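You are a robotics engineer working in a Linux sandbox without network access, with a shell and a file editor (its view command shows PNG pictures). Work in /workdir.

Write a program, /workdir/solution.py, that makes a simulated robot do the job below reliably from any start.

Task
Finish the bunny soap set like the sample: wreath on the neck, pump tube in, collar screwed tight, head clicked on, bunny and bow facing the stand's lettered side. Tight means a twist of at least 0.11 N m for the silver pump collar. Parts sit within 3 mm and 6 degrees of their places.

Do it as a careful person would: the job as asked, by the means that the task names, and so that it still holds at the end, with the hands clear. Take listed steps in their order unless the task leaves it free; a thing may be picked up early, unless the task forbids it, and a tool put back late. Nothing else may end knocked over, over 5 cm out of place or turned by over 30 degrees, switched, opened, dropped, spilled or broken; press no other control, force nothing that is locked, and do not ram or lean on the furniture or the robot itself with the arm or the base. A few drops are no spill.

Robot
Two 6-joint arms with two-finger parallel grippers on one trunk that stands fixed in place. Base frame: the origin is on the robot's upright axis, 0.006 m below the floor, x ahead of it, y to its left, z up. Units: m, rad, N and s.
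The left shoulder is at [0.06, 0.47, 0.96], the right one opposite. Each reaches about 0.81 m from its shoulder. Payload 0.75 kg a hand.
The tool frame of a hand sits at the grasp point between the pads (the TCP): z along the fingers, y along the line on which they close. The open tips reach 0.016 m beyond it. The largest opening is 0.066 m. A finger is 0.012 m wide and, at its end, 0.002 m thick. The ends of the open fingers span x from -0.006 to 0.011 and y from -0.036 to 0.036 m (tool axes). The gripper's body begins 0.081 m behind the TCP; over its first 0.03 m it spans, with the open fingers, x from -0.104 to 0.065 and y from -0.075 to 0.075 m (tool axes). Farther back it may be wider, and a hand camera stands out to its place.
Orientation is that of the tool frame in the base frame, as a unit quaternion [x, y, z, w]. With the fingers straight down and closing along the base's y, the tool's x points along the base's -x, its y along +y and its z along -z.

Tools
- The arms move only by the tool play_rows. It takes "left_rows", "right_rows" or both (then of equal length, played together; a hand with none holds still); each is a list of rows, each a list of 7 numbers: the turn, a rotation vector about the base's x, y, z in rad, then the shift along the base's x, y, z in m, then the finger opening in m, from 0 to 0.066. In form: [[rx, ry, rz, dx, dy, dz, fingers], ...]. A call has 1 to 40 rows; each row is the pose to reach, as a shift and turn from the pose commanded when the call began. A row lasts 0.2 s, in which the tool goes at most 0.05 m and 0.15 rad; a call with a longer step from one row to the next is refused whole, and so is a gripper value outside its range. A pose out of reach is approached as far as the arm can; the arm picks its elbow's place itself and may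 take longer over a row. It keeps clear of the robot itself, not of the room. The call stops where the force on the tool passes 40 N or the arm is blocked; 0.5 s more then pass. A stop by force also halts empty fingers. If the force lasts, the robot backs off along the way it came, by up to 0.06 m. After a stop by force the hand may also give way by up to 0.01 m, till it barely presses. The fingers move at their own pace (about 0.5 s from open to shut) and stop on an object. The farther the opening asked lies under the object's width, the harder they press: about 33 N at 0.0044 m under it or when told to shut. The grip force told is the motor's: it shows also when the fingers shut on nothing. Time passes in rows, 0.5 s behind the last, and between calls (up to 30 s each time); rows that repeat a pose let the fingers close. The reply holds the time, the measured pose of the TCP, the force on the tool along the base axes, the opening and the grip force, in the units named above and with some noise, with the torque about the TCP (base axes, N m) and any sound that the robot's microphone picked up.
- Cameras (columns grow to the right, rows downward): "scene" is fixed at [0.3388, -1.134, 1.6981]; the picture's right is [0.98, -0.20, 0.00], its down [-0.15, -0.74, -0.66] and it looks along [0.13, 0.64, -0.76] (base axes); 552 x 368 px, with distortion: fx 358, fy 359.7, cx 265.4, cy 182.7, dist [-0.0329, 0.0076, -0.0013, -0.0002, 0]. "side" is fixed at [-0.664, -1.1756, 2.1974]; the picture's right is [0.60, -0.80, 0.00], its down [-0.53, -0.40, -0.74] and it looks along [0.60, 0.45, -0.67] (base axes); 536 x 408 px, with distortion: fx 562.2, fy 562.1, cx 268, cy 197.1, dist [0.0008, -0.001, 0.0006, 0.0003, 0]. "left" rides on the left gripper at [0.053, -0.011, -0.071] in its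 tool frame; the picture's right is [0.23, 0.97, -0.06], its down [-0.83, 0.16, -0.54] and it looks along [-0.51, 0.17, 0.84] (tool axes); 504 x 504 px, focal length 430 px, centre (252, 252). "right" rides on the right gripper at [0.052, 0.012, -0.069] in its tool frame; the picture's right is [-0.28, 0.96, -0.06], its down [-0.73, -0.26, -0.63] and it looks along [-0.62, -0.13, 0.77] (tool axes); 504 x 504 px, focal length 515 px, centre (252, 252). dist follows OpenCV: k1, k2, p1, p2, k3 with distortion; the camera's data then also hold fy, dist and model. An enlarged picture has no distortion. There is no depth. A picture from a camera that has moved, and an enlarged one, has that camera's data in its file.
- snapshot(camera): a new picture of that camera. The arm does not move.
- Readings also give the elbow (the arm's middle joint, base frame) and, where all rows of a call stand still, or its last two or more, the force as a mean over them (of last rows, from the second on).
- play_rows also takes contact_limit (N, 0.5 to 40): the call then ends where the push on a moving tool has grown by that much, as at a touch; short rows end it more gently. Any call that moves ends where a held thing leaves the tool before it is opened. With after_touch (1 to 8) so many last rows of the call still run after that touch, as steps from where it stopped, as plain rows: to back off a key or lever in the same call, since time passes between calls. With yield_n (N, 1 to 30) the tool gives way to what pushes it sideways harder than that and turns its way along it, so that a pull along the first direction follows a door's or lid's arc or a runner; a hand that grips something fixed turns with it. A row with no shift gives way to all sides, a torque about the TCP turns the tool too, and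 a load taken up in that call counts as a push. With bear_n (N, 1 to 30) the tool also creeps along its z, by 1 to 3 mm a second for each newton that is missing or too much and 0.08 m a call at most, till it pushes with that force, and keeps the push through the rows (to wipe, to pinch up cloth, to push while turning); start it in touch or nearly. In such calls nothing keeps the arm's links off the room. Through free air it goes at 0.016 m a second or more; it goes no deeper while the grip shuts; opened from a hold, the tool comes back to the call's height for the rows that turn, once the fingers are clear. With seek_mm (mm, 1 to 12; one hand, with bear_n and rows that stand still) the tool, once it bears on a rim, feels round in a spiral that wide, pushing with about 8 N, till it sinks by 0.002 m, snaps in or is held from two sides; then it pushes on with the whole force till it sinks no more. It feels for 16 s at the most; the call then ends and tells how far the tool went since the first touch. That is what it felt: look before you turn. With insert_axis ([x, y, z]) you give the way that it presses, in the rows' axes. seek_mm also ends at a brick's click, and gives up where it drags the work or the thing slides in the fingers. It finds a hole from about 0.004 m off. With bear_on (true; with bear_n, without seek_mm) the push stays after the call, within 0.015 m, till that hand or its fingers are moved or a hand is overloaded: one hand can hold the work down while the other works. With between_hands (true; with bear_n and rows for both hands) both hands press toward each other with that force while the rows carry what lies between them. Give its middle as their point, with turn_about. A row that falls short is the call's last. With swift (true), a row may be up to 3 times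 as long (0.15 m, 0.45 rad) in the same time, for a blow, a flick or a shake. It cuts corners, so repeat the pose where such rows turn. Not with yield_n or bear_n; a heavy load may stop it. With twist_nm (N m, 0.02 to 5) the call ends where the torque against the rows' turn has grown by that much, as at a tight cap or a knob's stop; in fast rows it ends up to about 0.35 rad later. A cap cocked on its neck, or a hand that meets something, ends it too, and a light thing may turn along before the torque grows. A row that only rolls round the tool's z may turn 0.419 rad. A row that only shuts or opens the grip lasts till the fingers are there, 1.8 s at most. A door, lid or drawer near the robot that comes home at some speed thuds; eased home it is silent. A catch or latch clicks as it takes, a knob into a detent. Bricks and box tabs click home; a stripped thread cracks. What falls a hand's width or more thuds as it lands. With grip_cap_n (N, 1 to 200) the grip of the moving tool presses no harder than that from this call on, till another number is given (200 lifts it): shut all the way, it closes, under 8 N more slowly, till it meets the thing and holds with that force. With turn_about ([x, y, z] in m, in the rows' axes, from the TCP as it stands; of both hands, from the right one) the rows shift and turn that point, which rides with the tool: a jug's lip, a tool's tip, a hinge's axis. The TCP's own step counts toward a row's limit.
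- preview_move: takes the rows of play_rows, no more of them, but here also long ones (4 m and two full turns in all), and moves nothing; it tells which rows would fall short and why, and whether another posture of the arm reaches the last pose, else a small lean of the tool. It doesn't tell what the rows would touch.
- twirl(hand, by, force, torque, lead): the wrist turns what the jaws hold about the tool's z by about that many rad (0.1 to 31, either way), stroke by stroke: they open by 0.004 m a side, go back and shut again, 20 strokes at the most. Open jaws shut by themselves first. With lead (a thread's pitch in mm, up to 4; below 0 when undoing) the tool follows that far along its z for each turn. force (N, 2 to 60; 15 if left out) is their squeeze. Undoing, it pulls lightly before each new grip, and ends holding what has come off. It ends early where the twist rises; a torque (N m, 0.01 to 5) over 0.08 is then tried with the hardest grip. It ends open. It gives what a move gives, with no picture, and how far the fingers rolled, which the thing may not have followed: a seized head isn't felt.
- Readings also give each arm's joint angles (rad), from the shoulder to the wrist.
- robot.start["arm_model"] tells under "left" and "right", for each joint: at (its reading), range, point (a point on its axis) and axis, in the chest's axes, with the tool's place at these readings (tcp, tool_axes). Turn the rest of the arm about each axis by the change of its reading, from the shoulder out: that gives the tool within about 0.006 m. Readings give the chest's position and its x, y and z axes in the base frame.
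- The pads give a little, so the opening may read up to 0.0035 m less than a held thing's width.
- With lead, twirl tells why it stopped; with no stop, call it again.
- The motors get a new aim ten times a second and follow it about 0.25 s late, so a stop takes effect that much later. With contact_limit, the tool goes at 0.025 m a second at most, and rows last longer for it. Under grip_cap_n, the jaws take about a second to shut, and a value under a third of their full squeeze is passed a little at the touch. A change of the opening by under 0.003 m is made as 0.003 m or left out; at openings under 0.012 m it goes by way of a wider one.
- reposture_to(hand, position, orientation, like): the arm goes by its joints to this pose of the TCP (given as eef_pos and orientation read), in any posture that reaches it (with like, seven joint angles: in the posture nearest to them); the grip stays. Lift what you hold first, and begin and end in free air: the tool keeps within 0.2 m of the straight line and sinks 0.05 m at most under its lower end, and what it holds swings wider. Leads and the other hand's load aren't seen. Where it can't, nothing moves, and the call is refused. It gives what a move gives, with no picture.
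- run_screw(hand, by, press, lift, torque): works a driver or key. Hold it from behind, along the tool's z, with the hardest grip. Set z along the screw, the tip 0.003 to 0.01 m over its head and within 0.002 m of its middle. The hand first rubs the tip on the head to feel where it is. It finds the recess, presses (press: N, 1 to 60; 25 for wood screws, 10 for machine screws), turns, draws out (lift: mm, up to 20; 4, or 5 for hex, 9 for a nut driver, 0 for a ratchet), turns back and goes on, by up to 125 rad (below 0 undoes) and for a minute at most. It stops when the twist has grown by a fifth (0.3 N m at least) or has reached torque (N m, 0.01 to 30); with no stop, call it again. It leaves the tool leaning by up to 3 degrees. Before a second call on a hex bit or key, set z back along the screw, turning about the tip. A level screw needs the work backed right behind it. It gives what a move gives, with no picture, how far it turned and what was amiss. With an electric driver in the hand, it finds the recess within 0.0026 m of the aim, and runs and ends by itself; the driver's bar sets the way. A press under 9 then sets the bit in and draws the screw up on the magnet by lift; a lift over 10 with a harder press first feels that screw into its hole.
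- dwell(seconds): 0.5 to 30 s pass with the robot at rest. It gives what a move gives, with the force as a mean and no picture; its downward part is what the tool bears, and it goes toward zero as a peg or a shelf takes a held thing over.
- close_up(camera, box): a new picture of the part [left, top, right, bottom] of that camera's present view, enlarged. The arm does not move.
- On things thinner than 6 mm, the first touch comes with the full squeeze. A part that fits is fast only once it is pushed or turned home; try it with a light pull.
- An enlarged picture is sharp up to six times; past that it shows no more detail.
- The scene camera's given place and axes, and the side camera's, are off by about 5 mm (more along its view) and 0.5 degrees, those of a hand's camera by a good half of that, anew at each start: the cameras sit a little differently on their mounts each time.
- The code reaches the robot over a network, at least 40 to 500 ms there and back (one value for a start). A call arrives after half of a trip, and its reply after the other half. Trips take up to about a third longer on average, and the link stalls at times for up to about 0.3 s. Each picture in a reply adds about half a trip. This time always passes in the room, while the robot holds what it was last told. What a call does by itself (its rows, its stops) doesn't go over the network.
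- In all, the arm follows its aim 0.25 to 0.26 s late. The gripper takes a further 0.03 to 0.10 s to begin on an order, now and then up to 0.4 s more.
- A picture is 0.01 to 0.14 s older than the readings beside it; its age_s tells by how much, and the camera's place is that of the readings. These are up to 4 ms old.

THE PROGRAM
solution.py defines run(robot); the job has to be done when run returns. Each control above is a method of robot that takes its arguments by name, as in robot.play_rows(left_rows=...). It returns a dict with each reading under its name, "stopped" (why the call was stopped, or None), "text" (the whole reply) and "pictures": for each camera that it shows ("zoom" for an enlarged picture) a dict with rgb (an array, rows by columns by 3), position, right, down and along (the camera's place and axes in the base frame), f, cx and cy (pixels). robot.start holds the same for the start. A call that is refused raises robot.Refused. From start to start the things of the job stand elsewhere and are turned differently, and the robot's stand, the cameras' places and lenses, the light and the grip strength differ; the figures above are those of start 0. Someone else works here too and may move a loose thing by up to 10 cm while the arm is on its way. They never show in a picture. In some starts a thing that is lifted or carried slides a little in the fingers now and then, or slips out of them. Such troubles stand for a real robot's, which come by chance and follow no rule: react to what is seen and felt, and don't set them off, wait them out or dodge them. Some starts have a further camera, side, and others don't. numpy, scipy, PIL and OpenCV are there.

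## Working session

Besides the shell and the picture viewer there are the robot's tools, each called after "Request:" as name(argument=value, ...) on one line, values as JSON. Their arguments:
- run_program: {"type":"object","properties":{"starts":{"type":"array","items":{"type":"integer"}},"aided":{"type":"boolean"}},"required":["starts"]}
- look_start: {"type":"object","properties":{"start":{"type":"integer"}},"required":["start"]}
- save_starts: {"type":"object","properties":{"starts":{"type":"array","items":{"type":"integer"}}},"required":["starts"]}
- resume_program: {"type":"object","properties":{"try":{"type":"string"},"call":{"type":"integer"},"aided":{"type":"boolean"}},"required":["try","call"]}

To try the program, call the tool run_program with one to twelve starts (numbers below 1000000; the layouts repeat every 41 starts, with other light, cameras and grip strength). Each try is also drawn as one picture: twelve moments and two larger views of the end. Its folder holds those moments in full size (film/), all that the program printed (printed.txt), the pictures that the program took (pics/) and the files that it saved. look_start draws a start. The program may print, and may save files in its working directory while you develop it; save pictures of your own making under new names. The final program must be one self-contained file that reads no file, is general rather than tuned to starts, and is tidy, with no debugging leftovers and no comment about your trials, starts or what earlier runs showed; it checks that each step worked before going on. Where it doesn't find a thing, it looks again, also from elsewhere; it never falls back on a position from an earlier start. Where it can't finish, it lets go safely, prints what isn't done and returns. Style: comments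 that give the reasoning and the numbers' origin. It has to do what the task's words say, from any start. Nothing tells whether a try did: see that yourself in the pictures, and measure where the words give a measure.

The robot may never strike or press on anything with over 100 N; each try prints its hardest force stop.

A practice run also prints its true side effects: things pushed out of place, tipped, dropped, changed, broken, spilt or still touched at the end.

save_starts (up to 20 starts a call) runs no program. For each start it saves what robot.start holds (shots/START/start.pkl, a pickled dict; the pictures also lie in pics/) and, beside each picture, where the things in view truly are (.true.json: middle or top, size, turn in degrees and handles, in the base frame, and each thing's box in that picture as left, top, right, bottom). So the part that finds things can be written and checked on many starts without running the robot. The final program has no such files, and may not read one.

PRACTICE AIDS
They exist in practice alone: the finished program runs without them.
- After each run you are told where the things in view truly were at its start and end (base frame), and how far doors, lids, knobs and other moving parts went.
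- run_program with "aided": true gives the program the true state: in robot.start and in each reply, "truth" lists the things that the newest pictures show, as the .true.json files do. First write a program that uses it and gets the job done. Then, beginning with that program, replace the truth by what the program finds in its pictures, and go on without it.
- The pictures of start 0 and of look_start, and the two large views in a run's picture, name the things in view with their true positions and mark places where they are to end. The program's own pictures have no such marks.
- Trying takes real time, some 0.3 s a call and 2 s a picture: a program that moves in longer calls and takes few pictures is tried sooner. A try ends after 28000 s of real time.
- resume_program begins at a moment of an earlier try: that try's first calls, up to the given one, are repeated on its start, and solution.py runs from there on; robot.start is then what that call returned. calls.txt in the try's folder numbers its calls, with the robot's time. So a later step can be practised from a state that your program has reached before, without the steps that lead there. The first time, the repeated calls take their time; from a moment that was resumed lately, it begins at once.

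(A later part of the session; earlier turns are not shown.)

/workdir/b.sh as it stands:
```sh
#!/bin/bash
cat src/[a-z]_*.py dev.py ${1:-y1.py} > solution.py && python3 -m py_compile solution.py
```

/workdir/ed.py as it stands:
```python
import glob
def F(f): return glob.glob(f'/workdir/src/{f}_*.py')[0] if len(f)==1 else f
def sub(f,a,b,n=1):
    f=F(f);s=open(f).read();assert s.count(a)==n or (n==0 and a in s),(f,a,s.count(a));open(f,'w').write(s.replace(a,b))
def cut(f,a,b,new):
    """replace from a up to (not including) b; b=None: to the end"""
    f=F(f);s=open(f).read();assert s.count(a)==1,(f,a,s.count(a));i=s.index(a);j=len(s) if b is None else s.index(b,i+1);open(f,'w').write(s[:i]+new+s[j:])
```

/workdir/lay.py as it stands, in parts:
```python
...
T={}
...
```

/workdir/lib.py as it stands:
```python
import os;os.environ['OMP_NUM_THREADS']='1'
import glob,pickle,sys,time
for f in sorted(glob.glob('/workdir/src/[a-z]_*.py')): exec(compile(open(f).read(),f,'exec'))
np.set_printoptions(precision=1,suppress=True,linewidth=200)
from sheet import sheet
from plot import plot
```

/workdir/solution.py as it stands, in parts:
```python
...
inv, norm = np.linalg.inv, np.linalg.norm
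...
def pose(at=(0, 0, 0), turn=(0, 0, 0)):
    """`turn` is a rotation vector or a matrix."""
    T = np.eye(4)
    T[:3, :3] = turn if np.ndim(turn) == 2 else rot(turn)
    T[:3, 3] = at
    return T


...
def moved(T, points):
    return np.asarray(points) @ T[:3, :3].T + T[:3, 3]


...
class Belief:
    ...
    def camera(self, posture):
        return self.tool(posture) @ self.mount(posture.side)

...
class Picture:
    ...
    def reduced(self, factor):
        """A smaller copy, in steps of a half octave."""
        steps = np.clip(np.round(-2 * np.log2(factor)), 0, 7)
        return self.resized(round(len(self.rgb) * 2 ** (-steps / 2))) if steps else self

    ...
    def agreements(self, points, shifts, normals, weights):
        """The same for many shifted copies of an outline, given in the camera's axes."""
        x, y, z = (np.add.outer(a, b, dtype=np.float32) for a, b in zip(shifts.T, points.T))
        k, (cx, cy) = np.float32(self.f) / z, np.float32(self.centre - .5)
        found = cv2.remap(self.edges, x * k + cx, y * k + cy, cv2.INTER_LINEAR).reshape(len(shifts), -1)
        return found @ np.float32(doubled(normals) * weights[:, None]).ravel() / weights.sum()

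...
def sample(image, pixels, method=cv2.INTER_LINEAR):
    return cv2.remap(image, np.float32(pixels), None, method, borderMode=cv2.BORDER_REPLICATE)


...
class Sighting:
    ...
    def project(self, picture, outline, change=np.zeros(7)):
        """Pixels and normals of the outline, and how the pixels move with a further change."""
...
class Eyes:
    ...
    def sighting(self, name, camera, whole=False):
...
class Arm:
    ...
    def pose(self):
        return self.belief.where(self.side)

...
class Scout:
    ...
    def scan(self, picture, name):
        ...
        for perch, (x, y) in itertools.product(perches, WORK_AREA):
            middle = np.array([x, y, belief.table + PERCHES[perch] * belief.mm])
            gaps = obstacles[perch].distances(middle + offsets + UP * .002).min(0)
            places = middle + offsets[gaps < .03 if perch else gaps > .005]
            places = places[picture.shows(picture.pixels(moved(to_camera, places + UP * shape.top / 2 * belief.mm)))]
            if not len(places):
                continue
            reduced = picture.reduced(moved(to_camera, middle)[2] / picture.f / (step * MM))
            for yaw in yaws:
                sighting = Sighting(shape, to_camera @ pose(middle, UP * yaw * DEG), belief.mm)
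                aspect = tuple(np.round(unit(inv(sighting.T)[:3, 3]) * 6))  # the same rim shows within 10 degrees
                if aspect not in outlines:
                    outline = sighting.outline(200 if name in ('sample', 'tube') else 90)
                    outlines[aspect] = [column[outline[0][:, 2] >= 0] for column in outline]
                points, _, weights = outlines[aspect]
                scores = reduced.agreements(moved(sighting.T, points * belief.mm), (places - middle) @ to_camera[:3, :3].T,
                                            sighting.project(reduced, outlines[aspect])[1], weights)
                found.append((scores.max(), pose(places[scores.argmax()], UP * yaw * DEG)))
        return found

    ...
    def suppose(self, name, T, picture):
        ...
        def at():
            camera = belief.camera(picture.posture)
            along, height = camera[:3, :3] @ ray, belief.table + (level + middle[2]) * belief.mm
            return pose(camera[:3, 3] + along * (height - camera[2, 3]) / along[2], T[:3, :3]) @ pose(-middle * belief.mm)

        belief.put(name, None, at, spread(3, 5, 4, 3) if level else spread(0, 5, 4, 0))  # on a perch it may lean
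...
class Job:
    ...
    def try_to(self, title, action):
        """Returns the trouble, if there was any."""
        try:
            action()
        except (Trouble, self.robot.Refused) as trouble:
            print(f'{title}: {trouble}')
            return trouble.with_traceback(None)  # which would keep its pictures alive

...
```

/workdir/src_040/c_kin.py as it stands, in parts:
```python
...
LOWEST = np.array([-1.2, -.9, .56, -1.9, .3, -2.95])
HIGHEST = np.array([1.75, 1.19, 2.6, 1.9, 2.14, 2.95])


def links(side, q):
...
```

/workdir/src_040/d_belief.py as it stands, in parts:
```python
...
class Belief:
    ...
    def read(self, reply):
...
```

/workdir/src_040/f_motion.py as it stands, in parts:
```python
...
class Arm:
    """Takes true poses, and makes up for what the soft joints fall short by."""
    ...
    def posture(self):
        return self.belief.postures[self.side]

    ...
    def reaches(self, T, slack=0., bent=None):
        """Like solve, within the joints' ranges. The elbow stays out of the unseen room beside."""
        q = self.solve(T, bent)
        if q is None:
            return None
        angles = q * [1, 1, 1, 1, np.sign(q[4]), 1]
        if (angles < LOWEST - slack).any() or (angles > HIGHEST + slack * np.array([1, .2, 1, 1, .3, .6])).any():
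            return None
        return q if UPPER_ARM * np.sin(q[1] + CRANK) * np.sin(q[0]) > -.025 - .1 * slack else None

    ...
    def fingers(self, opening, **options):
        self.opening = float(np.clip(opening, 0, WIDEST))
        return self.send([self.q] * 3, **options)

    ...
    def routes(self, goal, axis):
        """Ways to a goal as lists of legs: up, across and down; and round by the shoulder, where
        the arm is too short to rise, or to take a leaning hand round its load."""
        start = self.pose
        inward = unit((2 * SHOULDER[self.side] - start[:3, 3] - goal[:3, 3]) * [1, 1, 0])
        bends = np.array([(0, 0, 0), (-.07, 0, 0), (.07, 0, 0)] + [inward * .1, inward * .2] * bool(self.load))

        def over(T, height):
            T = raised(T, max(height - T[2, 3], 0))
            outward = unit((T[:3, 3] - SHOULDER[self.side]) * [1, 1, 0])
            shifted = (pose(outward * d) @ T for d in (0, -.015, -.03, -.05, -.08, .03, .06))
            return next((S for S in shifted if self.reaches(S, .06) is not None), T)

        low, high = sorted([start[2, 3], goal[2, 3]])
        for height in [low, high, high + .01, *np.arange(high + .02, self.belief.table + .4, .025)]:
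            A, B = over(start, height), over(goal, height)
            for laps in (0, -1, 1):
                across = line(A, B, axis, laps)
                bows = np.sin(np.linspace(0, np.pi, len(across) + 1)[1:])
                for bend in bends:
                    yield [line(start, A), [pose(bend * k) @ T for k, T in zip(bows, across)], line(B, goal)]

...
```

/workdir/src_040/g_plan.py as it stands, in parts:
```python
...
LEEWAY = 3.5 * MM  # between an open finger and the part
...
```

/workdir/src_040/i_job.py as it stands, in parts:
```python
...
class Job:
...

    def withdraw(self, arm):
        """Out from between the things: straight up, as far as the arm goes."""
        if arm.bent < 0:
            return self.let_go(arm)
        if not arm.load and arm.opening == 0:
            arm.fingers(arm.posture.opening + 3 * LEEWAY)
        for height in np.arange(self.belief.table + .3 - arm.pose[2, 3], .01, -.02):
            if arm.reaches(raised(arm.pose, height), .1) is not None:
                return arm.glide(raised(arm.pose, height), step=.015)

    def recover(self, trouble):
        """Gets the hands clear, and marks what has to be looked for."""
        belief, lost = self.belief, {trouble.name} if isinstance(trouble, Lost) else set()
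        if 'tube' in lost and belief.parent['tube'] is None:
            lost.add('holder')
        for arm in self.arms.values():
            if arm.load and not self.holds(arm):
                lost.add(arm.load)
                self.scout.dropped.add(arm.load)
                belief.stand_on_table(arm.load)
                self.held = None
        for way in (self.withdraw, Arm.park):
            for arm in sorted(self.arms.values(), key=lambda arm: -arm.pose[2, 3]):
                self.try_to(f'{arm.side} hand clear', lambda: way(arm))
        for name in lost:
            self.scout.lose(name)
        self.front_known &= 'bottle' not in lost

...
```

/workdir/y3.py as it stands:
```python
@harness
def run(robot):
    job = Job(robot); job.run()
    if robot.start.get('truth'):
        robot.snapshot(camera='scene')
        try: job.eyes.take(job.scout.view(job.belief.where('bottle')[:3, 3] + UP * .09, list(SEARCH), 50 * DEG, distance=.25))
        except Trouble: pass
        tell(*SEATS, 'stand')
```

```bash
cd /workdir && python3 - <<'E'
from ed import *
sub('f','''        if (angles < LOWEST - slack).any() or (angles > HIGHEST + slack * np.array([1, .2, 1, 1, .3, .6])).any():
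''','''        if (angles < LOWEST - slack * MARGINS[0]).any() or (angles > HIGHEST + slack * MARGINS[1]).any():
''')
sub('f','''        """Like solve, within the joints' ranges. The elbow stays out of the unseen room beside."""''',
'''        """Like solve, within the joints' ranges; `slack` (rad) may be taken from their margins.
        The elbow stays out of the unseen room beside the robot."""''')
sub('c','''HIGHEST = np.array([1.75, 1.19, 2.6, 1.9, 2.14, 2.95])
''','''HIGHEST = np.array([1.75, 1.19, 2.6, 1.9, 2.14, 2.95])
MARGINS = np.array([(1, 1, .35, 1, 1, 1), (1, .2, 1, 1, .3, .6)])  # their relative sizes, below and above
''')
sub('i','''        if not arm.load and arm.opening == 0:
            arm.fingers(arm.posture.opening + 3 * LEEWAY)
        for height''','''        for height''')
sub('i','''    def withdraw(self, arm):''','''    def unclench(self, arm):
        if not arm.load and arm.opening == 0:
            arm.fingers(arm.posture.opening + 3 * LEEWAY)

    def withdraw(self, arm):''')
sub('i',"for way in (self.withdraw, Arm.park):","for way in (self.unclench, self.withdraw, Arm.park):")
E
sed -n 1,110p src/a_geom.py; cat src/d_belief.py
```

```text
import itertools
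from collections import namedtuple
from functools import lru_cache

import cv2
import numpy as np
from scipy.interpolate import PchipInterpolator
from scipy.linalg import block_diag
from scipy.spatial import ConvexHull, KDTree
from scipy.spatial.transform import Rotation

MM = 1e-3
DEG = np.pi / 180
UP = np.array([0., 0., 1.])
inv, norm = np.linalg.inv, np.linalg.norm


# ----------------------------------------------------------------------------------------------
# Poses (4 x 4 matrices)
# ----------------------------------------------------------------------------------------------

def rot(vector):
    return cv2.Rodrigues(np.array(vector, float))[0]


def rotvec(R):
    axis = np.array([R[2, 1] - R[1, 2], R[0, 2] - R[2, 0], R[1, 0] - R[0, 1]]) / 2
    sin, cos = norm(axis), (R[0, 0] + R[1, 1] + R[2, 2] - 1) / 2
    if sin < 1e-6:
        return axis if cos > 0 else cv2.Rodrigues(np.array(R[:3, :3]))[0].ravel()
    return axis * np.arctan2(sin, cos) / sin


def pose(at=(0, 0, 0), turn=(0, 0, 0)):
    """`turn` is a rotation vector or a matrix."""
    T = np.eye(4)
    T[:3, :3] = turn if np.ndim(turn) == 2 else rot(turn)
    T[:3, 3] = at
    return T


def about_z(angle):
    return pose(turn=(0, 0, angle))


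def about_y(angle):
    return pose(turn=(0, angle, 0))


def raised(T, height):
    return pose(UP * height) @ T


def moved(T, points):
    return np.asarray(points) @ T[:3, :3].T + T[:3, 3]


def wrap(angle, period=2 * np.pi):
    return (angle + period / 2) % period - period / 2


def yaw_of(T):
    return np.arctan2(T[1, 0] - T[0, 1], T[0, 0] + T[1, 1])


def tilt_of(T):
    return np.arccos(np.clip(T[2, 2], -1, 1))


def unit(v):
    return v / np.maximum(norm(v, axis=-1, keepdims=True), 1e-12)


def swing(a, b):
    """The smallest rotation that takes direction a to direction b."""
    axis = np.cross(a, b)
    return rot(unit(axis) * np.arctan2(norm(axis), np.dot(a, b)))


def apart(A, B):
    """Turn and shift that lead from pose A to pose B, in the axes both are given in."""
    return np.r_[rotvec(B[:3, :3] @ A[:3, :3].T), B[:3, 3] - A[:3, 3]]


def stepped(T, step):
    return pose(T[:3, 3] + step[3:], rot(step[:3]) @ T[:3, :3])


# ----------------------------------------------------------------------------------------------
# Shapes, in mm at nominal size: origin in the middle of the foot, z up, the front toward -y
# ----------------------------------------------------------------------------------------------

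def ring(r, z, x=0., y=0., ry=None):
    t = np.linspace(0, 2 * np.pi, 73)
    return np.c_[x + r * np.cos(t), y + (ry or r) * np.sin(t), np.full(len(t), z)]


def rounded(half_x, half_y, r, z):
    t = np.linspace(0, np.pi / 2, 10)
    arcs = [np.c_[sx * (half_x - r) + r * np.cos(t + k * np.pi / 2),
                  sy * (half_y - r) + r * np.sin(t + k * np.pi / 2), np.full(len(t), z)]
            for k, (sx, sy) in enumerate([(1, 1), (-1, 1), (-1, -1), (1, -1)])]
    return np.vstack(arcs + [arcs[0][:1]])


def smooth(profile):
    r, z = np.transpose(profile)
    fine = np.interp(np.arange(0, len(z) - .99, 1 / 3), np.arange(len(z)), z)
    return np.c_[PchipInterpolator(z, r)(fine), fine]



# ----------------------------------------------------------------------------------------------
# Where everything is: one Kalman filter for the things, the table and the arms' own errors
# ----------------------------------------------------------------------------------------------

def spread(tilt=0., turn=0., across=0., along=0.):
    """Standard deviations of a pose: degrees about x and y, about z; mm along x and y, along z."""
    return np.array([tilt * DEG, tilt * DEG, turn * DEG, across * MM, across * MM, along * MM])


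def small(step):
    return pose(step[3:], step[:3])


class Belief:
    """The fits have about 1 mm of play, while the hands lie millimetres and degrees from their
    readings. So each arm gets a shifted base, joint offsets, a shifted camera and a `flex` that
    fades as it moves on; every picture of a known part corrects these along with the part."""

    FLEX = spread(.07, .07, .25, .3)
    WORK = pose((.3, 0, .9))  # the base's error is counted about the middle of the work

    def __init__(self, start):
        self.x, self.P = np.zeros(0), np.zeros((0, 0))
        self.slots, self.parent, self.origin = {}, {}, {}
        self.ground = np.zeros((0, 2))  # outlines where parts have stood: between them is free table
        self.postures = {side: Posture(start, side) for side in SIGN}
        self.mounts = {side: inv(self.postures[side].read) @ camera_pose(start['pictures'][side])
                       for side in SIGN}
        self.add('size', [.05], 1.)
        self.add('table', [.008], .76)
        for side in SIGN:
            self.add(side + ' base', spread(.6, .5, 5, 5))
            self.add(side + ' joints', [.015, .015, .02, .045, .045, .045])
            self.add(side + ' mount', spread(.2, .2, 3, 6))
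            self.add(side + ' flex', self.FLEX)
        for name in SHAPES:
            self.add(name, spread())
            self.forget(name)

    def __getitem__(self, name):
        return self.x[self.slots[name]]

    def add(self, name, sigma, value=0.):
        self.slots[name] = slice(len(self.x), len(self.x) + len(sigma))
        self.x = np.r_[self.x, np.full(len(sigma), value)]
        self.P = block_diag(self.P, np.diag(np.square(sigma)))

    @property
    def mm(self):
        """Metres per nominal millimetre of the parts."""
        return self['size'][0] * MM

    @property
    def table(self):
        return self['table'][0]

    def up(self, height):
        return pose(UP * height * self.mm)

    def base(self, side):
        return self.WORK @ small(self[side + ' base']) @ pose(-self.WORK[:3, 3])

    def tool(self, posture):
        side = posture.side
        return (self.base(side) @ forward(side, posture.q + self[side + ' joints']) @ posture.finer
                @ small(self[side + ' flex']))

    def mount(self, side):
        return self.mounts[side] @ small(self[side + ' mount'])

    def camera(self, posture):
        return self.tool(posture) @ self.mount(posture.side)

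    def where(self, name):
        """The true pose of a thing, of a hand ('left', 'right') or of the room (None)."""
        if name is None:
            return np.eye(4)
        if name in SIGN:
            return self.tool(self.postures[name])
        return self.where(self.parent[name]) @ self.origin[name] @ small(self[name])

    def between(self, frame, name):
        return inv(self.where(frame)) @ self.where(name)

    def riders(self, name):
        """All that rides on a thing or in a hand."""
        direct = [other for other, parent in self.parent.items() if parent == name]
        return direct + [rider for other in direct for rider in self.riders(other)]

    def family(self, name):
        return [name] + self.riders(name)

    def read(self, reply):
        for side in SIGN:
            before, self.postures[side] = self.postures[side], Posture(reply, side)
            keep = np.exp(-norm((self.postures[side].q - before.q) * [1, 1, 1, 1, 1, .4]))
            slot = self.slots[side + ' flex']
            self.x[slot] *= keep
            self.P[slot] *= keep
            self.P[:, slot] *= keep
            self.P[slot, slot] += np.diag(self.FLEX ** 2) * (1 - keep ** 2)

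    def save(self):
        return self.x.copy(), self.P.copy(), dict(self.parent), dict(self.origin)

    def restore(self, state):
        self.x, self.P, self.parent, self.origin = (entry.copy() for entry in state)

    def slope(self, function):
        """How function() changes with the state."""
        value, x, columns = function(), self.x, []
        for step in np.eye(len(x)) * 1e-6:
            self.x = x + step
            columns.append((function() - value) / 1e-6)
        self.x = x
        return np.transpose(columns)

    def put(self, name, parent, function, sigma=spread()):
        """From now on `name` rides on `parent`, at the pose function(), give or take sigma."""
        T, slot = function(), self.slots[name]
        F = np.eye(len(self.x))
        F[slot] = self.slope(lambda: apart(np.eye(4), inv(T) @ function()))
        self.P = F @ self.P @ F.T
        self.x[slot], self.parent[name], self.origin[name] = 0, parent, T
        self.loosen(name, sigma)

    def hand_over(self, name, parent, sigma=spread()):
        self.put(name, parent, lambda: self.between(parent, name), sigma)

    def stand_on_table(self, name):
        self.put(name, None, lambda: pose((*self.where(name)[:2, 3], self.table), UP * yaw_of(self.where(name))),
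                 spread(0, 3, 2, 0))

    def turn_axes(self, name, angle, staying):
        """A round thing's front turns out to lie elsewhere. Some riders stay as they were seen."""
        for rider in staying:
            self.put(rider, name, lambda: about_z(-angle) @ self.between(name, rider))
        self.loosen(name, spread(), angle)

    def loosen(self, name, sigma, turn=0.):
        """The thing may have moved by sigma, after a turn. In a hand, it pivots at the fingers' ends."""
        parent, slot, G = self.parent.get(name), self.slots[name], np.eye(6)
        if turn:
            self.put(name, parent, lambda: self.between(parent, name) @ about_z(turn))
        if parent in SIGN:
            G[3:, :3] = np.cross(np.eye(3), moved(self.between(name, parent), TIPS))
        self.P[slot, slot] += G * np.square(sigma) @ G.T

    def forget(self, name):
        """What has not been found is kept behind the robot, where it is in nobody's way or view."""
        self.put(name, None, lambda: pose((-2, 0, 2)))

    def correct(self, slope, before, change, after):
        """Something with this slope and the covariance `before` was found off by `change`, and is
        now known with the covariance `after`."""
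        gain = np.linalg.solve(before, slope @ self.P).T
        self.x = self.x + gain @ change
        self.P = self.P - gain @ (before - after) @ gain.T
        self.P = (self.P + self.P.T) / 2
```

```bash
cd /workdir && cat src/e_vision.py; cat src/[a-z]_*.py > /tmp/final.py; awk 'length>120{print FILENAME":"FNR": "length}' src/*.py; python3 -m pyflakes /tmp/final.py 2>&1 | head; python3 - <<'E'
import re,ast
s=open('/tmp/final.py').read();t=ast.parse(s)
names=[n.name for n in ast.walk(t) if isinstance(n,(ast.FunctionDef,ast.ClassDef))]+[x.id for n in t.body if isinstance(n,ast.Assign) for tg in n.targets for x in ast.walk(tg) if isinstance(x,ast.Name)]+[(a.asname or a.name) for n in t.body if isinstance(n,(ast.Import,ast.ImportFrom)) for a in n.names]
print([n for n in set(names) if len(re.findall(r'\b'+n+r'\b',s))<2])
E
```

```text
# ----------------------------------------------------------------------------------------------
# Matching a shape's outline to the edges in a picture
# ----------------------------------------------------------------------------------------------

class Picture:
    """A hand camera's picture. `free` is 1 where the hand's own fingers are not. What is derived
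    from it is large, and kept only for the pictures used last."""

    def __init__(self, rgb, f, centre, posture, free):
        self.rgb, self.f, self.centre, self.posture, self.free = rgb, f, np.array(centre), posture, free

    def reduced(self, factor):
        """A smaller copy, in steps of a half octave."""
        steps = np.clip(np.round(-2 * np.log2(factor)), 0, 7)
        return self.resized(round(len(self.rgb) * 2 ** (-steps / 2))) if steps else self

    @lru_cache(6)
    def resized(self, side):
        rgb, free = (cv2.resize(a, (side, side), interpolation=cv2.INTER_AREA) for a in (self.rgb, self.free * 255))
        k = side / len(self.rgb)
        return Picture(rgb, self.f * k, self.centre * k, self.posture, free // 253)

    def pixels(self, points):
        return points[..., :2] / np.maximum(points[..., 2:], .004) * self.f + self.centre - .5

    def shows(self, pixels):
        x, y = np.clip(np.round(pixels).astype(int), 0, len(self.free) - 1).T
        return (self.free[y, x] > 0) & (pixels > 2).all(1) & (pixels < len(self.free) - 3).all(1)

    @property
    @lru_cache(5)
    def smooth(self):
        return cv2.GaussianBlur(np.float32(self.rgb), (0, 0), .8)

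    @property
    @lru_cache(5)
    def edges(self):
        return edge_field(self.smooth) * self.free[..., None]

    def slide(self, pixels, normals, weights, reach, due):
        """The agreement of an outline with the edges, for each shift of up to `reach` pixels. If
        less than the `due` weight is in view, the rest counts as not agreeing."""
        field = np.pad(np.dstack([self.edges, self.free]), ((2 * reach,) * 2,) * 2 + ((0, 0),))
        windows = np.lib.stride_tricks.sliding_window_view(field, (2 * reach + 1,) * 2, (0, 1))
        corner = np.round(pixels).astype(int) + reach
        near = np.flatnonzero(((corner >= 0) & (corner < len(windows))).all(1))
        wanted = np.float32(np.c_[doubled(normals), np.ones(len(pixels))] * weights[:, None])
        sums = sum(np.einsum('nc,ncij->cij', wanted[k], windows[corner[k, 1], corner[k, 0]])
                   for k in np.array_split(near, 1 + reach ** 2 // 500))  # in batches, to save memory
        return (sums[0] + sums[1]) / np.maximum(sums[2], max(.7 * sums[2].max(), due))

    def agreement(self, pixels, normals, weights):
        """About 0.9 where the whole outline lies on sharp edges, 0 on chance ones; and the weight in view."""
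        agreed = np.sum(sample(self.edges, pixels[None])[0] * doubled(normals), 1)
        weights = weights * self.shows(pixels)
        return agreed @ weights / max(weights.sum(), 1e-6), weights.sum()

    def agreements(self, points, shifts, normals, weights):
        """The same for many shifted copies of an outline, given in the camera's axes."""
        x, y, z = (np.add.outer(a, b, dtype=np.float32) for a, b in zip(shifts.T, points.T))
        k, (cx, cy) = np.float32(self.f) / z, np.float32(self.centre - .5)
        found = cv2.remap(self.edges, x * k + cx, y * k + cy, cv2.INTER_LINEAR).reshape(len(shifts), -1)
        return found @ np.float32(doubled(normals) * weights[:, None]).ravel() / weights.sum()

    def offsets(self, pixels, normals, reach):
        """How far along each normal the likeliest edge lies, and whether there is one."""
        steps = np.arange(-2.5 * reach - 2, 2.5 * reach + 2.01, .5)
        lines = pixels[:, None] + normals[:, None] * steps[:, None]
        beside = 1.5 * normals[:, None, ::-1] * [1, -1]
        colours = sum(sample(self.smooth, lines + k * beside, cv2.INTER_CUBIC) for k in (-1, 0, 1)) / 3
        rise = norm(colours[:, 2:] - colours[:, :-2], axis=2)
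        a, b, c = rise[:, :-2], rise[:, 1:-1], rise[:, 2:]
        peak = (b > a) & (b >= c) & (b > 2.5)  # grey levels a pixel: just over the grain
        offset = steps[2:-2] + peak * .25 * (c - a) / np.maximum(2 * b - a - c, 1e-6)
        likely = peak * np.minimum(b, 20) * np.exp(-.5 * (offset / reach) ** 2)
        return offset[np.arange(len(pixels)), likely.argmax(1)], likely.max(1) > 0


def sample(image, pixels, method=cv2.INTER_LINEAR):
    return cv2.remap(image, np.float32(pixels), None, method, borderMode=cv2.BORDER_REPLICATE)


def doubled(normals):
    """Directions with their angle doubled, so that dark-to-light and light-to-dark count alike."""
    x, y = normals.T
    return np.c_[x * x - y * y, 2 * x * y]


def edge_field(image):
    """Thinned colour edges as doubled directions. Their strength levels off from 6 grey levels a
    pixel on: white on white has to count nearly as much as white on the dark table."""
    field = np.zeros((*image.shape[:2], 2), np.float32)
    for colour in np.moveaxis(image, 2, 0):
        gx, gy = cv2.Sobel(colour, -1, 1, 0, scale=1 / 8), cv2.Sobel(colour, -1, 0, 1, scale=1 / 8)
        field += np.dstack([gx * gx - gy * gy, 2 * gx * gy])
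    power, angle = norm(field, axis=2), np.arctan2(field[..., 1], field[..., 0]) / 2
    grid, across = np.dstack(np.indices(power.shape, np.float32)[::-1]), np.dstack([np.cos(angle), np.sin(angle)])
    ridge = (power >= sample(power, grid + across)) & (power >= sample(power, grid - across))
    return 3 * cv2.GaussianBlur(field * (ridge / (power + 36))[..., None], (0, 0), 1.2)


Fit = namedtuple('Fit', 'score shown change covariance')


class Sighting:
    """A shape as a camera should see it: at pose T in the camera's axes, `mm` metres to its
    millimetre, behind some (shape, pose) blockers. A `change` is a turn, a shift and a growth."""

    def __init__(self, shape, T, mm, blockers=()):
        self.shape, self.T, self.mm, self.blockers = shape, T, mm, blockers

    def outline(self, count, change=np.zeros(7)):
        eye = inv(stepped(self.T, change[:6]))[:3, 3] / self.mm
        points, tangents, weights = self.shape.outline(eye, count)
        seen = ~self.shape.hides(points, eye) & ~self.blocked(points, change)
        return points[seen], tangents[seen], weights[seen]

    def blocked(self, points, change=np.zeros(7)):
        hidden, points = np.zeros(len(points), bool), moved(stepped(self.T, change[:6]), points * self.mm)
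        for shape, T in self.blockers:
            hidden |= shape.hides(moved(inv(T), points) / self.mm, inv(T)[:3, 3] / self.mm)
        return hidden

    def project(self, picture, outline, change=np.zeros(7)):
        """Pixels and normals of the outline, and how the pixels move with a further change."""
        T = stepped(self.T, change[:6])
        arms = outline[0] @ T[:3, :3].T * self.mm * (1 + change[6])
        points, tangents = arms + T[:3, 3], outline[1] @ T[:3, :3].T
        depth = np.maximum(points[:, 2:], .004)
        flat = points[:, :2] / depth
        normals = unit(tangents[:, :2] - flat * tangents[:, 2:])[:, ::-1] * [-1, 1]
        shift = np.dstack([np.tile(np.eye(2), (len(flat), 1, 1)), -flat]) * picture.f / depth[..., None]
        motion = np.dstack([np.cross(arms[:, None], shift), shift, shift @ arms[..., None]])
        return picture.pixels(points), normals, motion

    def guesses(self, picture, outline, C):
        """The changes, out of the covariance C, that lay the outline on most edges."""
        pixels, normals, motion = self.project(picture, outline)
        shown = picture.shows(pixels)
        shown |= ~shown.any()  # a sliver may have been lost in reducing the picture
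        G = motion[shown].mean(0)
        S = G @ C @ G.T + np.eye(2)
        reach = int(min(3.3 * np.sqrt(np.linalg.eigvalsh(S)[1]), 110))
        shifts = np.dstack(np.mgrid[-reach:reach + 1, -reach:reach + 1][::-1])
        unlikely = .006 * np.sum(shifts @ inv(S) * shifts, 2)
        # Sliding covers the shift in the picture. What else can happen to the outline is drawn by lot.
        rest = C - C @ G.T @ inv(S) @ G @ C
        J = np.einsum('ni,nij->nj', normals, motion)[shown]
        count = int(min(12 * np.mean(np.sum(J @ rest * J, 1)), 150))
        draws = np.random.default_rng(0).standard_normal((count, 7)) @ np.linalg.cholesky(rest).T * 1.2
        found, due = [], outline[2][shown].sum()
        for change in [np.zeros(7), *draws]:
            turned = self.outline(180, change) if norm(change[:3]) > .2 else outline
            scores = picture.slide(*self.project(picture, turned, change)[:2], turned[2], reach, due) - unlikely
            change[3:5] += np.linalg.solve(G[:, 3:5], shifts.reshape(-1, 2)[scores.argmax()])
            found.append((scores.max(), change))
        return [change for _, change in sorted(found, key=lambda f: -f[0])[:3 + count // 15]]

    def refine(self, stages, change, C):
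        """Draws the outline onto the nearest edges, in ever finer (picture, reach) stages."""
        drawn = np.inf
        for picture, reach in stages:
            if norm(change[:3] - drawn) > DEG:  # a round body's rim doesn't turn with it
                outline, drawn = self.outline(320, change), change[:3]
                if len(outline[0]) < 8:
                    return Fit(0, 0, change, C)
            pixels, normals, motion = self.project(picture, outline, change)
            offsets, found = picture.offsets(pixels, normals, reach)
            weights = outline[2] * picture.shows(pixels)
            # Neighbours err together: the outline counts as 25 points, each good to half a pixel.
            weights = weights * found / (1 + (2 * offsets / reach) ** 2) ** 1.5 * 100 / max(weights.sum(), 80)
            J = np.einsum('ni,nij->nj', normals, motion)
            after = inv(J.T * weights @ J + inv(C))
            change = change + after @ (J.T @ (weights * offsets) - inv(C) @ change)
        scores = [picture.agreement(*self.project(picture, outline, change)[:2], outline[2])
                  for picture, _ in stages[2:4]]
        return Fit(*np.mean(scores, 0), change, after)

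    def match(self, picture, C):
        """The best Fit; None if too little of the shape is in view. Hiding what doesn't agree
        behind a finger must not pay, so a fit counts by how much of it shows."""
        outline = self.outline(180)
        pixels = self.project(picture, outline)[0]
        shown = picture.shows(pixels)
        if shown.sum() < 14 or self.T[2, 3] < 0:
            return None
        per_mm = picture.f * self.mm / moved(self.T, outline[0][shown].mean(0) * self.mm)[2]
        coarse = np.clip(40 / norm(pixels[shown].std(0)), 1 / per_mm, 2 / per_mm)
        fine = min(1, 5 / per_mm)  # the shapes are not known better than a fifth of a millimetre
        stages = [(picture.reduced(factor), reach) for factor, reach in
                  [(coarse, 2.5), (coarse, 2), (coarse, 1.5), (np.sqrt(coarse * fine), 1.5), (fine, 1.5), (fine, 1.2)]]
        fits = [self.refine(stages, guess, C) for guess in self.guesses(stages[0][0], outline, C)]
        most = max(1, *(fit.shown for fit in fits))
        return max(fits, key=lambda fit: fit.score * np.sqrt(fit.shown / most) - .003 * fit.change @ inv(C) @ fit.change)


class Eyes:
    """Takes the hand cameras' pictures and feeds what they show to the belief."""

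    SIDE = 504  # pixels
    # What one picture can be off by however well it matches: turn, shift, growth.
    FLOOR = np.diag(np.square([.006, .006, .006, .1 * MM, .1 * MM, .15 * MM, .003]))
    FAINT, CLEAR = .35, .48  # agreements over those of chance edges, and of an outline that half fits

    def __init__(self, robot, belief):
        self.robot, self.belief = robot, belief
        self.f = {side: robot.start['pictures'][side]['f'] for side in SIGN}

    def frame(self, side, opening, f=None, centre=(SIDE / 2, SIDE / 2)):
        """An empty picture that knows where the fingers are in it."""
        picture = Picture(None, f or self.f[side], centre, self.belief.postures[side],
                          np.ones((self.SIDE, self.SIDE), np.uint8))
        to_camera = inv(self.belief.mount(side))
        for which in (-1, 1):
            tip, middle, root = (np.array(finger(which, opening, z, .5)) for z in (16.6, -30, -60))
            for corners in [(tip, middle), (middle, root, root + (14, 0, 16))]:  # a bulge near the root
                pixels = picture.pixels(moved(to_camera, np.vstack(corners) * MM))
                cv2.fillConvexPoly(picture.free, cv2.convexHull(np.int32(np.round(pixels))), 0)
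        return picture

    def take(self, side, box=None):
        if box is None:
            shot = self.robot.snapshot(camera=side)['pictures'][side]
        else:
            shot = self.robot.close_up(camera=side, box=box)['pictures']['zoom']
        posture = self.belief.postures[side]
        posture.update(camera_pose(shot) @ inv(self.belief.mounts[side]))  # the arm settles after its reply
        picture = self.frame(side, posture.opening, shot['f'], (shot['cx'], shot['cy']))
        picture.rgb = np.asarray(shot['rgb'])
        return picture

    def mosaic(self, side):
        """The whole view at twice the resolution, from four enlarged quarters."""
        def joined(left, right):  # each has its own exposure
            gain = np.float32(np.median((left[:, -1] + 1.) / (right[:, 0] + 1.), 0) ** .5)
            return np.hstack([left / gain, right * gain]).swapaxes(0, 1)

        half = self.SIDE // 2
        rows = [[self.take(side, [x, y, x + half, y + half]) for x in (0, half)] for y in (0, half)]
        rgb = joined(*[joined(left.rgb, right.rgb) for left, right in rows])
        free = np.block([[quarter.free for quarter in row] for row in rows])
        first = rows[0][0]
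        return Picture(np.ascontiguousarray(rgb + .5, np.uint16), first.f, first.centre, first.posture, free)

    def close_up(self, side, *names, margin=8 * MM):
        """A picture enlarged round what is in view of these things."""
        frame = self.frame(side, self.belief.postures[side].opening)
        corners = []
        for name in names:
            sighting = self.sighting(name, self.belief.camera(frame.posture))
            pixels = sighting.project(frame, sighting.outline(180))[0]
            corners += [pixels[frame.shows(pixels)] + sign * margin * frame.f / norm(sighting.T[:3, 3])
                        for sign in (-1, 1)]
        corners = np.vstack(corners)
        half = int(max(np.ptp(corners, axis=0).max() / 2, self.SIDE / 12)) if len(corners) else self.SIDE
        if half > self.SIDE / 3:
            return self.take(side)
        x, y = np.clip((corners.min(0) + corners.max(0)) / 2, half, self.SIDE - half).astype(int).tolist()
        return self.take(side, [x - half, y - half, x + half, y + half])

    def shape(self, name, whole):
        """The whole of a thing includes all that rides on it."""
        belief = self.belief
        if not whole or not belief.riders(name):
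            return SHAPES[name]
        poses = {part: belief.between(name, part) for part in belief.family(name)}
        return Shape.joined(*[(SHAPES[part], pose(T[:3, 3] / belief.mm, T[:3, :3])) for part, T in poses.items()])

    def sighting(self, name, camera, whole=False):
        belief = self.belief
        own = belief.family(name) if whole else [name]
        seen = {other: inv(camera) @ belief.where(other) for other in belief.parent}
        middles = {other: moved(T, SHAPES[other].middle * belief.mm) for other, T in seen.items()}
        cones = {other: SHAPES[other].radius * belief.mm / norm(middle) for other, middle in middles.items()}
        blockers = [(SHAPES[other], T) for other, T in seen.items() if other not in own
                    and norm(unit(middles[other]) - unit(middles[name])) < cones[other] + cones[name]]
        return Sighting(self.shape(name, whole), seen[name], belief.mm, blockers)

    def learn(self, picture, sighting, predict, least):
        """Matches a sighting; predict() gives its pose and size from the belief. Returns the
        agreement, or 0 if it doesn't fit."""
        def change():
            T, mm = predict()
            return np.r_[apart(sighting.T, T), mm / sighting.mm - 1]

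        slope = self.belief.slope(change)
        stale = picture.posture is not self.belief.postures[picture.posture.side]  # its flex is forgotten
        before = slope @ self.belief.P @ slope.T + self.FLOOR + stale * np.diag(np.r_[spread(0, 0, .6, .6), 0] ** 2)
        fit = sighting.match(picture, before)
        # 40 is far out in a chi-square of 7: the thing has moved, or this is something else.
        if not fit or fit.score < least or fit.change @ inv(before) @ fit.change > 40:
            return 0
        self.belief.correct(slope, before, fit.change, fit.covariance)
        return fit.score

    def measure(self, picture, name, whole=False):
        belief = self.belief
        return self.learn(picture, self.sighting(name, belief.camera(picture.posture), whole),
                          lambda: (inv(belief.camera(picture.posture)) @ belief.where(name), belief.mm), self.FAINT)

    def share(self, picture, name, whole=True):
        """How much of a thing's outline is in view, of what lies over its foot."""
        sighting = self.sighting(name, self.belief.camera(picture.posture), whole)
        outline = Sighting(sighting.shape, sighting.T, sighting.mm).outline(180)
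        seen = picture.shows(sighting.project(picture, outline)[0]) & ~sighting.blocked(outline[0])
        return np.average(seen, weights=outline[2] * (outline[0][:, 2] >= 0))

    def measure_fingers(self, picture):
        """The fingers in their own camera's picture tell how that camera sits on the hand."""
        side, belief = picture.posture.side, self.belief
        whole = Picture(picture.rgb, picture.f, picture.centre, picture.posture, np.ones_like(picture.free))
        sighting = Sighting(finger_shape(picture.posture.opening), inv(belief.mount(side)), MM)
        return self.learn(whole, sighting, lambda: (inv(belief.mount(side)), MM), .4)

    def look(self, side, *names, jolts=()):
        """Measures things in a new picture, and returns the agreement of those that show. A round
        body still fits when its spout has swung aside. So the picture is read again for each jolt (a
        list of loosenings), and such a reading counts if clearly more of the outlines agree."""
        picture, calm, readings = self.close_up(side, *names), self.belief.save(), []
        for jolt in [[], *jolts]:
            self.belief.restore(calm)
            for loosening in jolt:
                self.belief.loosen(*loosening)
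            seen = {name: score for name in names if (score := self.measure(picture, name))}
            merit = sum((score - self.FAINT) * self.share(picture, name, whole=False) for name, score in seen.items())
            readings.append((merit - .03 * np.sqrt(len(names)) * bool(jolt), seen, self.belief.save()))
        _, seen, state = max(readings, key=lambda reading: reading[0])
        self.belief.restore(state)
        return seen

    def bunny(self, picture):
        """How far round the bottle the bunny is from the believed front; None if it doesn't show.
        Its outline is slid round the belly until there is tan just inside and white just outside."""
        sighting = self.sighting('bottle', self.belief.camera(picture.posture))
        rim = np.linspace(BUNNY[:-1], BUNNY[1:], 4)[1:3].reshape(-1, 2)
        outward = np.tile(unit(np.diff(BUNNY, axis=0))[:, ::-1] * [-1, 1], (2, 1))
        angles = np.arange(-180, 180) * DEG
        tans = []
        for around, z in ((rim - .7 * outward).T, (rim + .7 * outward).T):
            points = on_belly(around + 29 * angles[:, None], z + 0 * angles[:, None])
            pixels = picture.pixels(moved(sighting.T, points * sighting.mm))
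            colours = sample(picture.smooth, pixels)
            tans.append((colours[..., 0] - colours[..., 2]) / (colours.sum(2) + 30))
        points, pixels = points.reshape(-1, 3), pixels.reshape(-1, 2)
        facing = np.sum(unit(inv(sighting.T)[:3, 3] / sighting.mm - points) * unit(points * [1, 1, 0]), 1)
        seen = ((facing > .2) & picture.shows(pixels) & ~sighting.blocked(points)).reshape(len(angles), -1)
        scores = np.sum(np.tanh((tans[0] - tans[1]) / .04) * seen, 1) / np.maximum(seen.sum(1), .7 * len(rim))
        if scores.max() < .3:
            return None
        return np.angle(np.maximum(scores - .8 * scores.max(), 0) @ np.exp(1j * angles))
src/e_vision.py:196: 121
src/h_scout.py:103: 123
src/h_scout.py:132: 122
python3.13: No module named pyflakes
['__getitem__']
```

```bash
cd /workdir && python3 - <<'E'
from ed import *
sub('a','import itertools\n','''"""Finishes the bunny soap set.

The hand cameras find each part by its outline and go on measuring it while it is taken and put on.
Wreath, tube and collar go on the bottle; one hand holds the belly while the other screws the collar
tight. The bow's ring has to go on before the head is clicked on. Last, soap and bottle go into the
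stand's recesses, as in the sample. Each step is checked, and tried again if it did not work.
"""

import itertools
''')
sub('e','''        return max(fits, key=lambda fit: fit.score * np.sqrt(fit.shown / most) - .003 * fit.change @ inv(C) @ fit.change)
''','''        merits = [fit.score * np.sqrt(fit.shown / most) - .003 * fit.change @ inv(C) @ fit.change for fit in fits]
        return fits[np.argmax(merits)]
''')
sub('h','''                scores = reduced.agreements(moved(sighting.T, points * belief.mm), (places - middle) @ to_camera[:3, :3].T,
                                            sighting.project(reduced, outlines[aspect])[1], weights)
''','''                normals = sighting.project(reduced, outlines[aspect])[1]
                scores = reduced.agreements(moved(sighting.T, points * belief.mm), shifts, normals, weights)
''')
sub('h','''            for yaw in yaws:
''','''            shifts = (places - middle) @ to_camera[:3, :3].T
            for yaw in yaws:
''')
sub('h','''            return pose(camera[:3, 3] + along * (height - camera[2, 3]) / along[2], T[:3, :3]) @ pose(-middle * belief.mm)
''','''            place = camera[:3, 3] + along * (height - camera[2, 3]) / along[2]
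            return pose(place, T[:3, :3]) @ pose(-middle * belief.mm)
''')
sub('i',"except (Trouble, self.robot.Refused) as trouble:","except (Trouble, self.robot.Refused, np.linalg.LinAlgError) as trouble:")
E
./b.sh y3.py && OMP_NUM_THREADS=1 python3 mock2.py 11 && cat > fin.sh <<'E'
#!/bin/bash
cat src/[a-z]_*.py > solution.py && python3 -m py_compile solution.py && md5sum solution.py
E
chmod +x fin.sh; ./fin.sh; awk 'length>120' solution.py
```

```text
11 243 23s wreath:l12c2.5 B tube:l24c4.4 collar:l0c3.7 B bow:l-36c15.4 head:l12c0.9 soap:r36c6.0 bottle:l-12c0.3->T bottle:r12c0.4
221fb2d7bcac54f3eaf869eb0efd015b  solution.py
```

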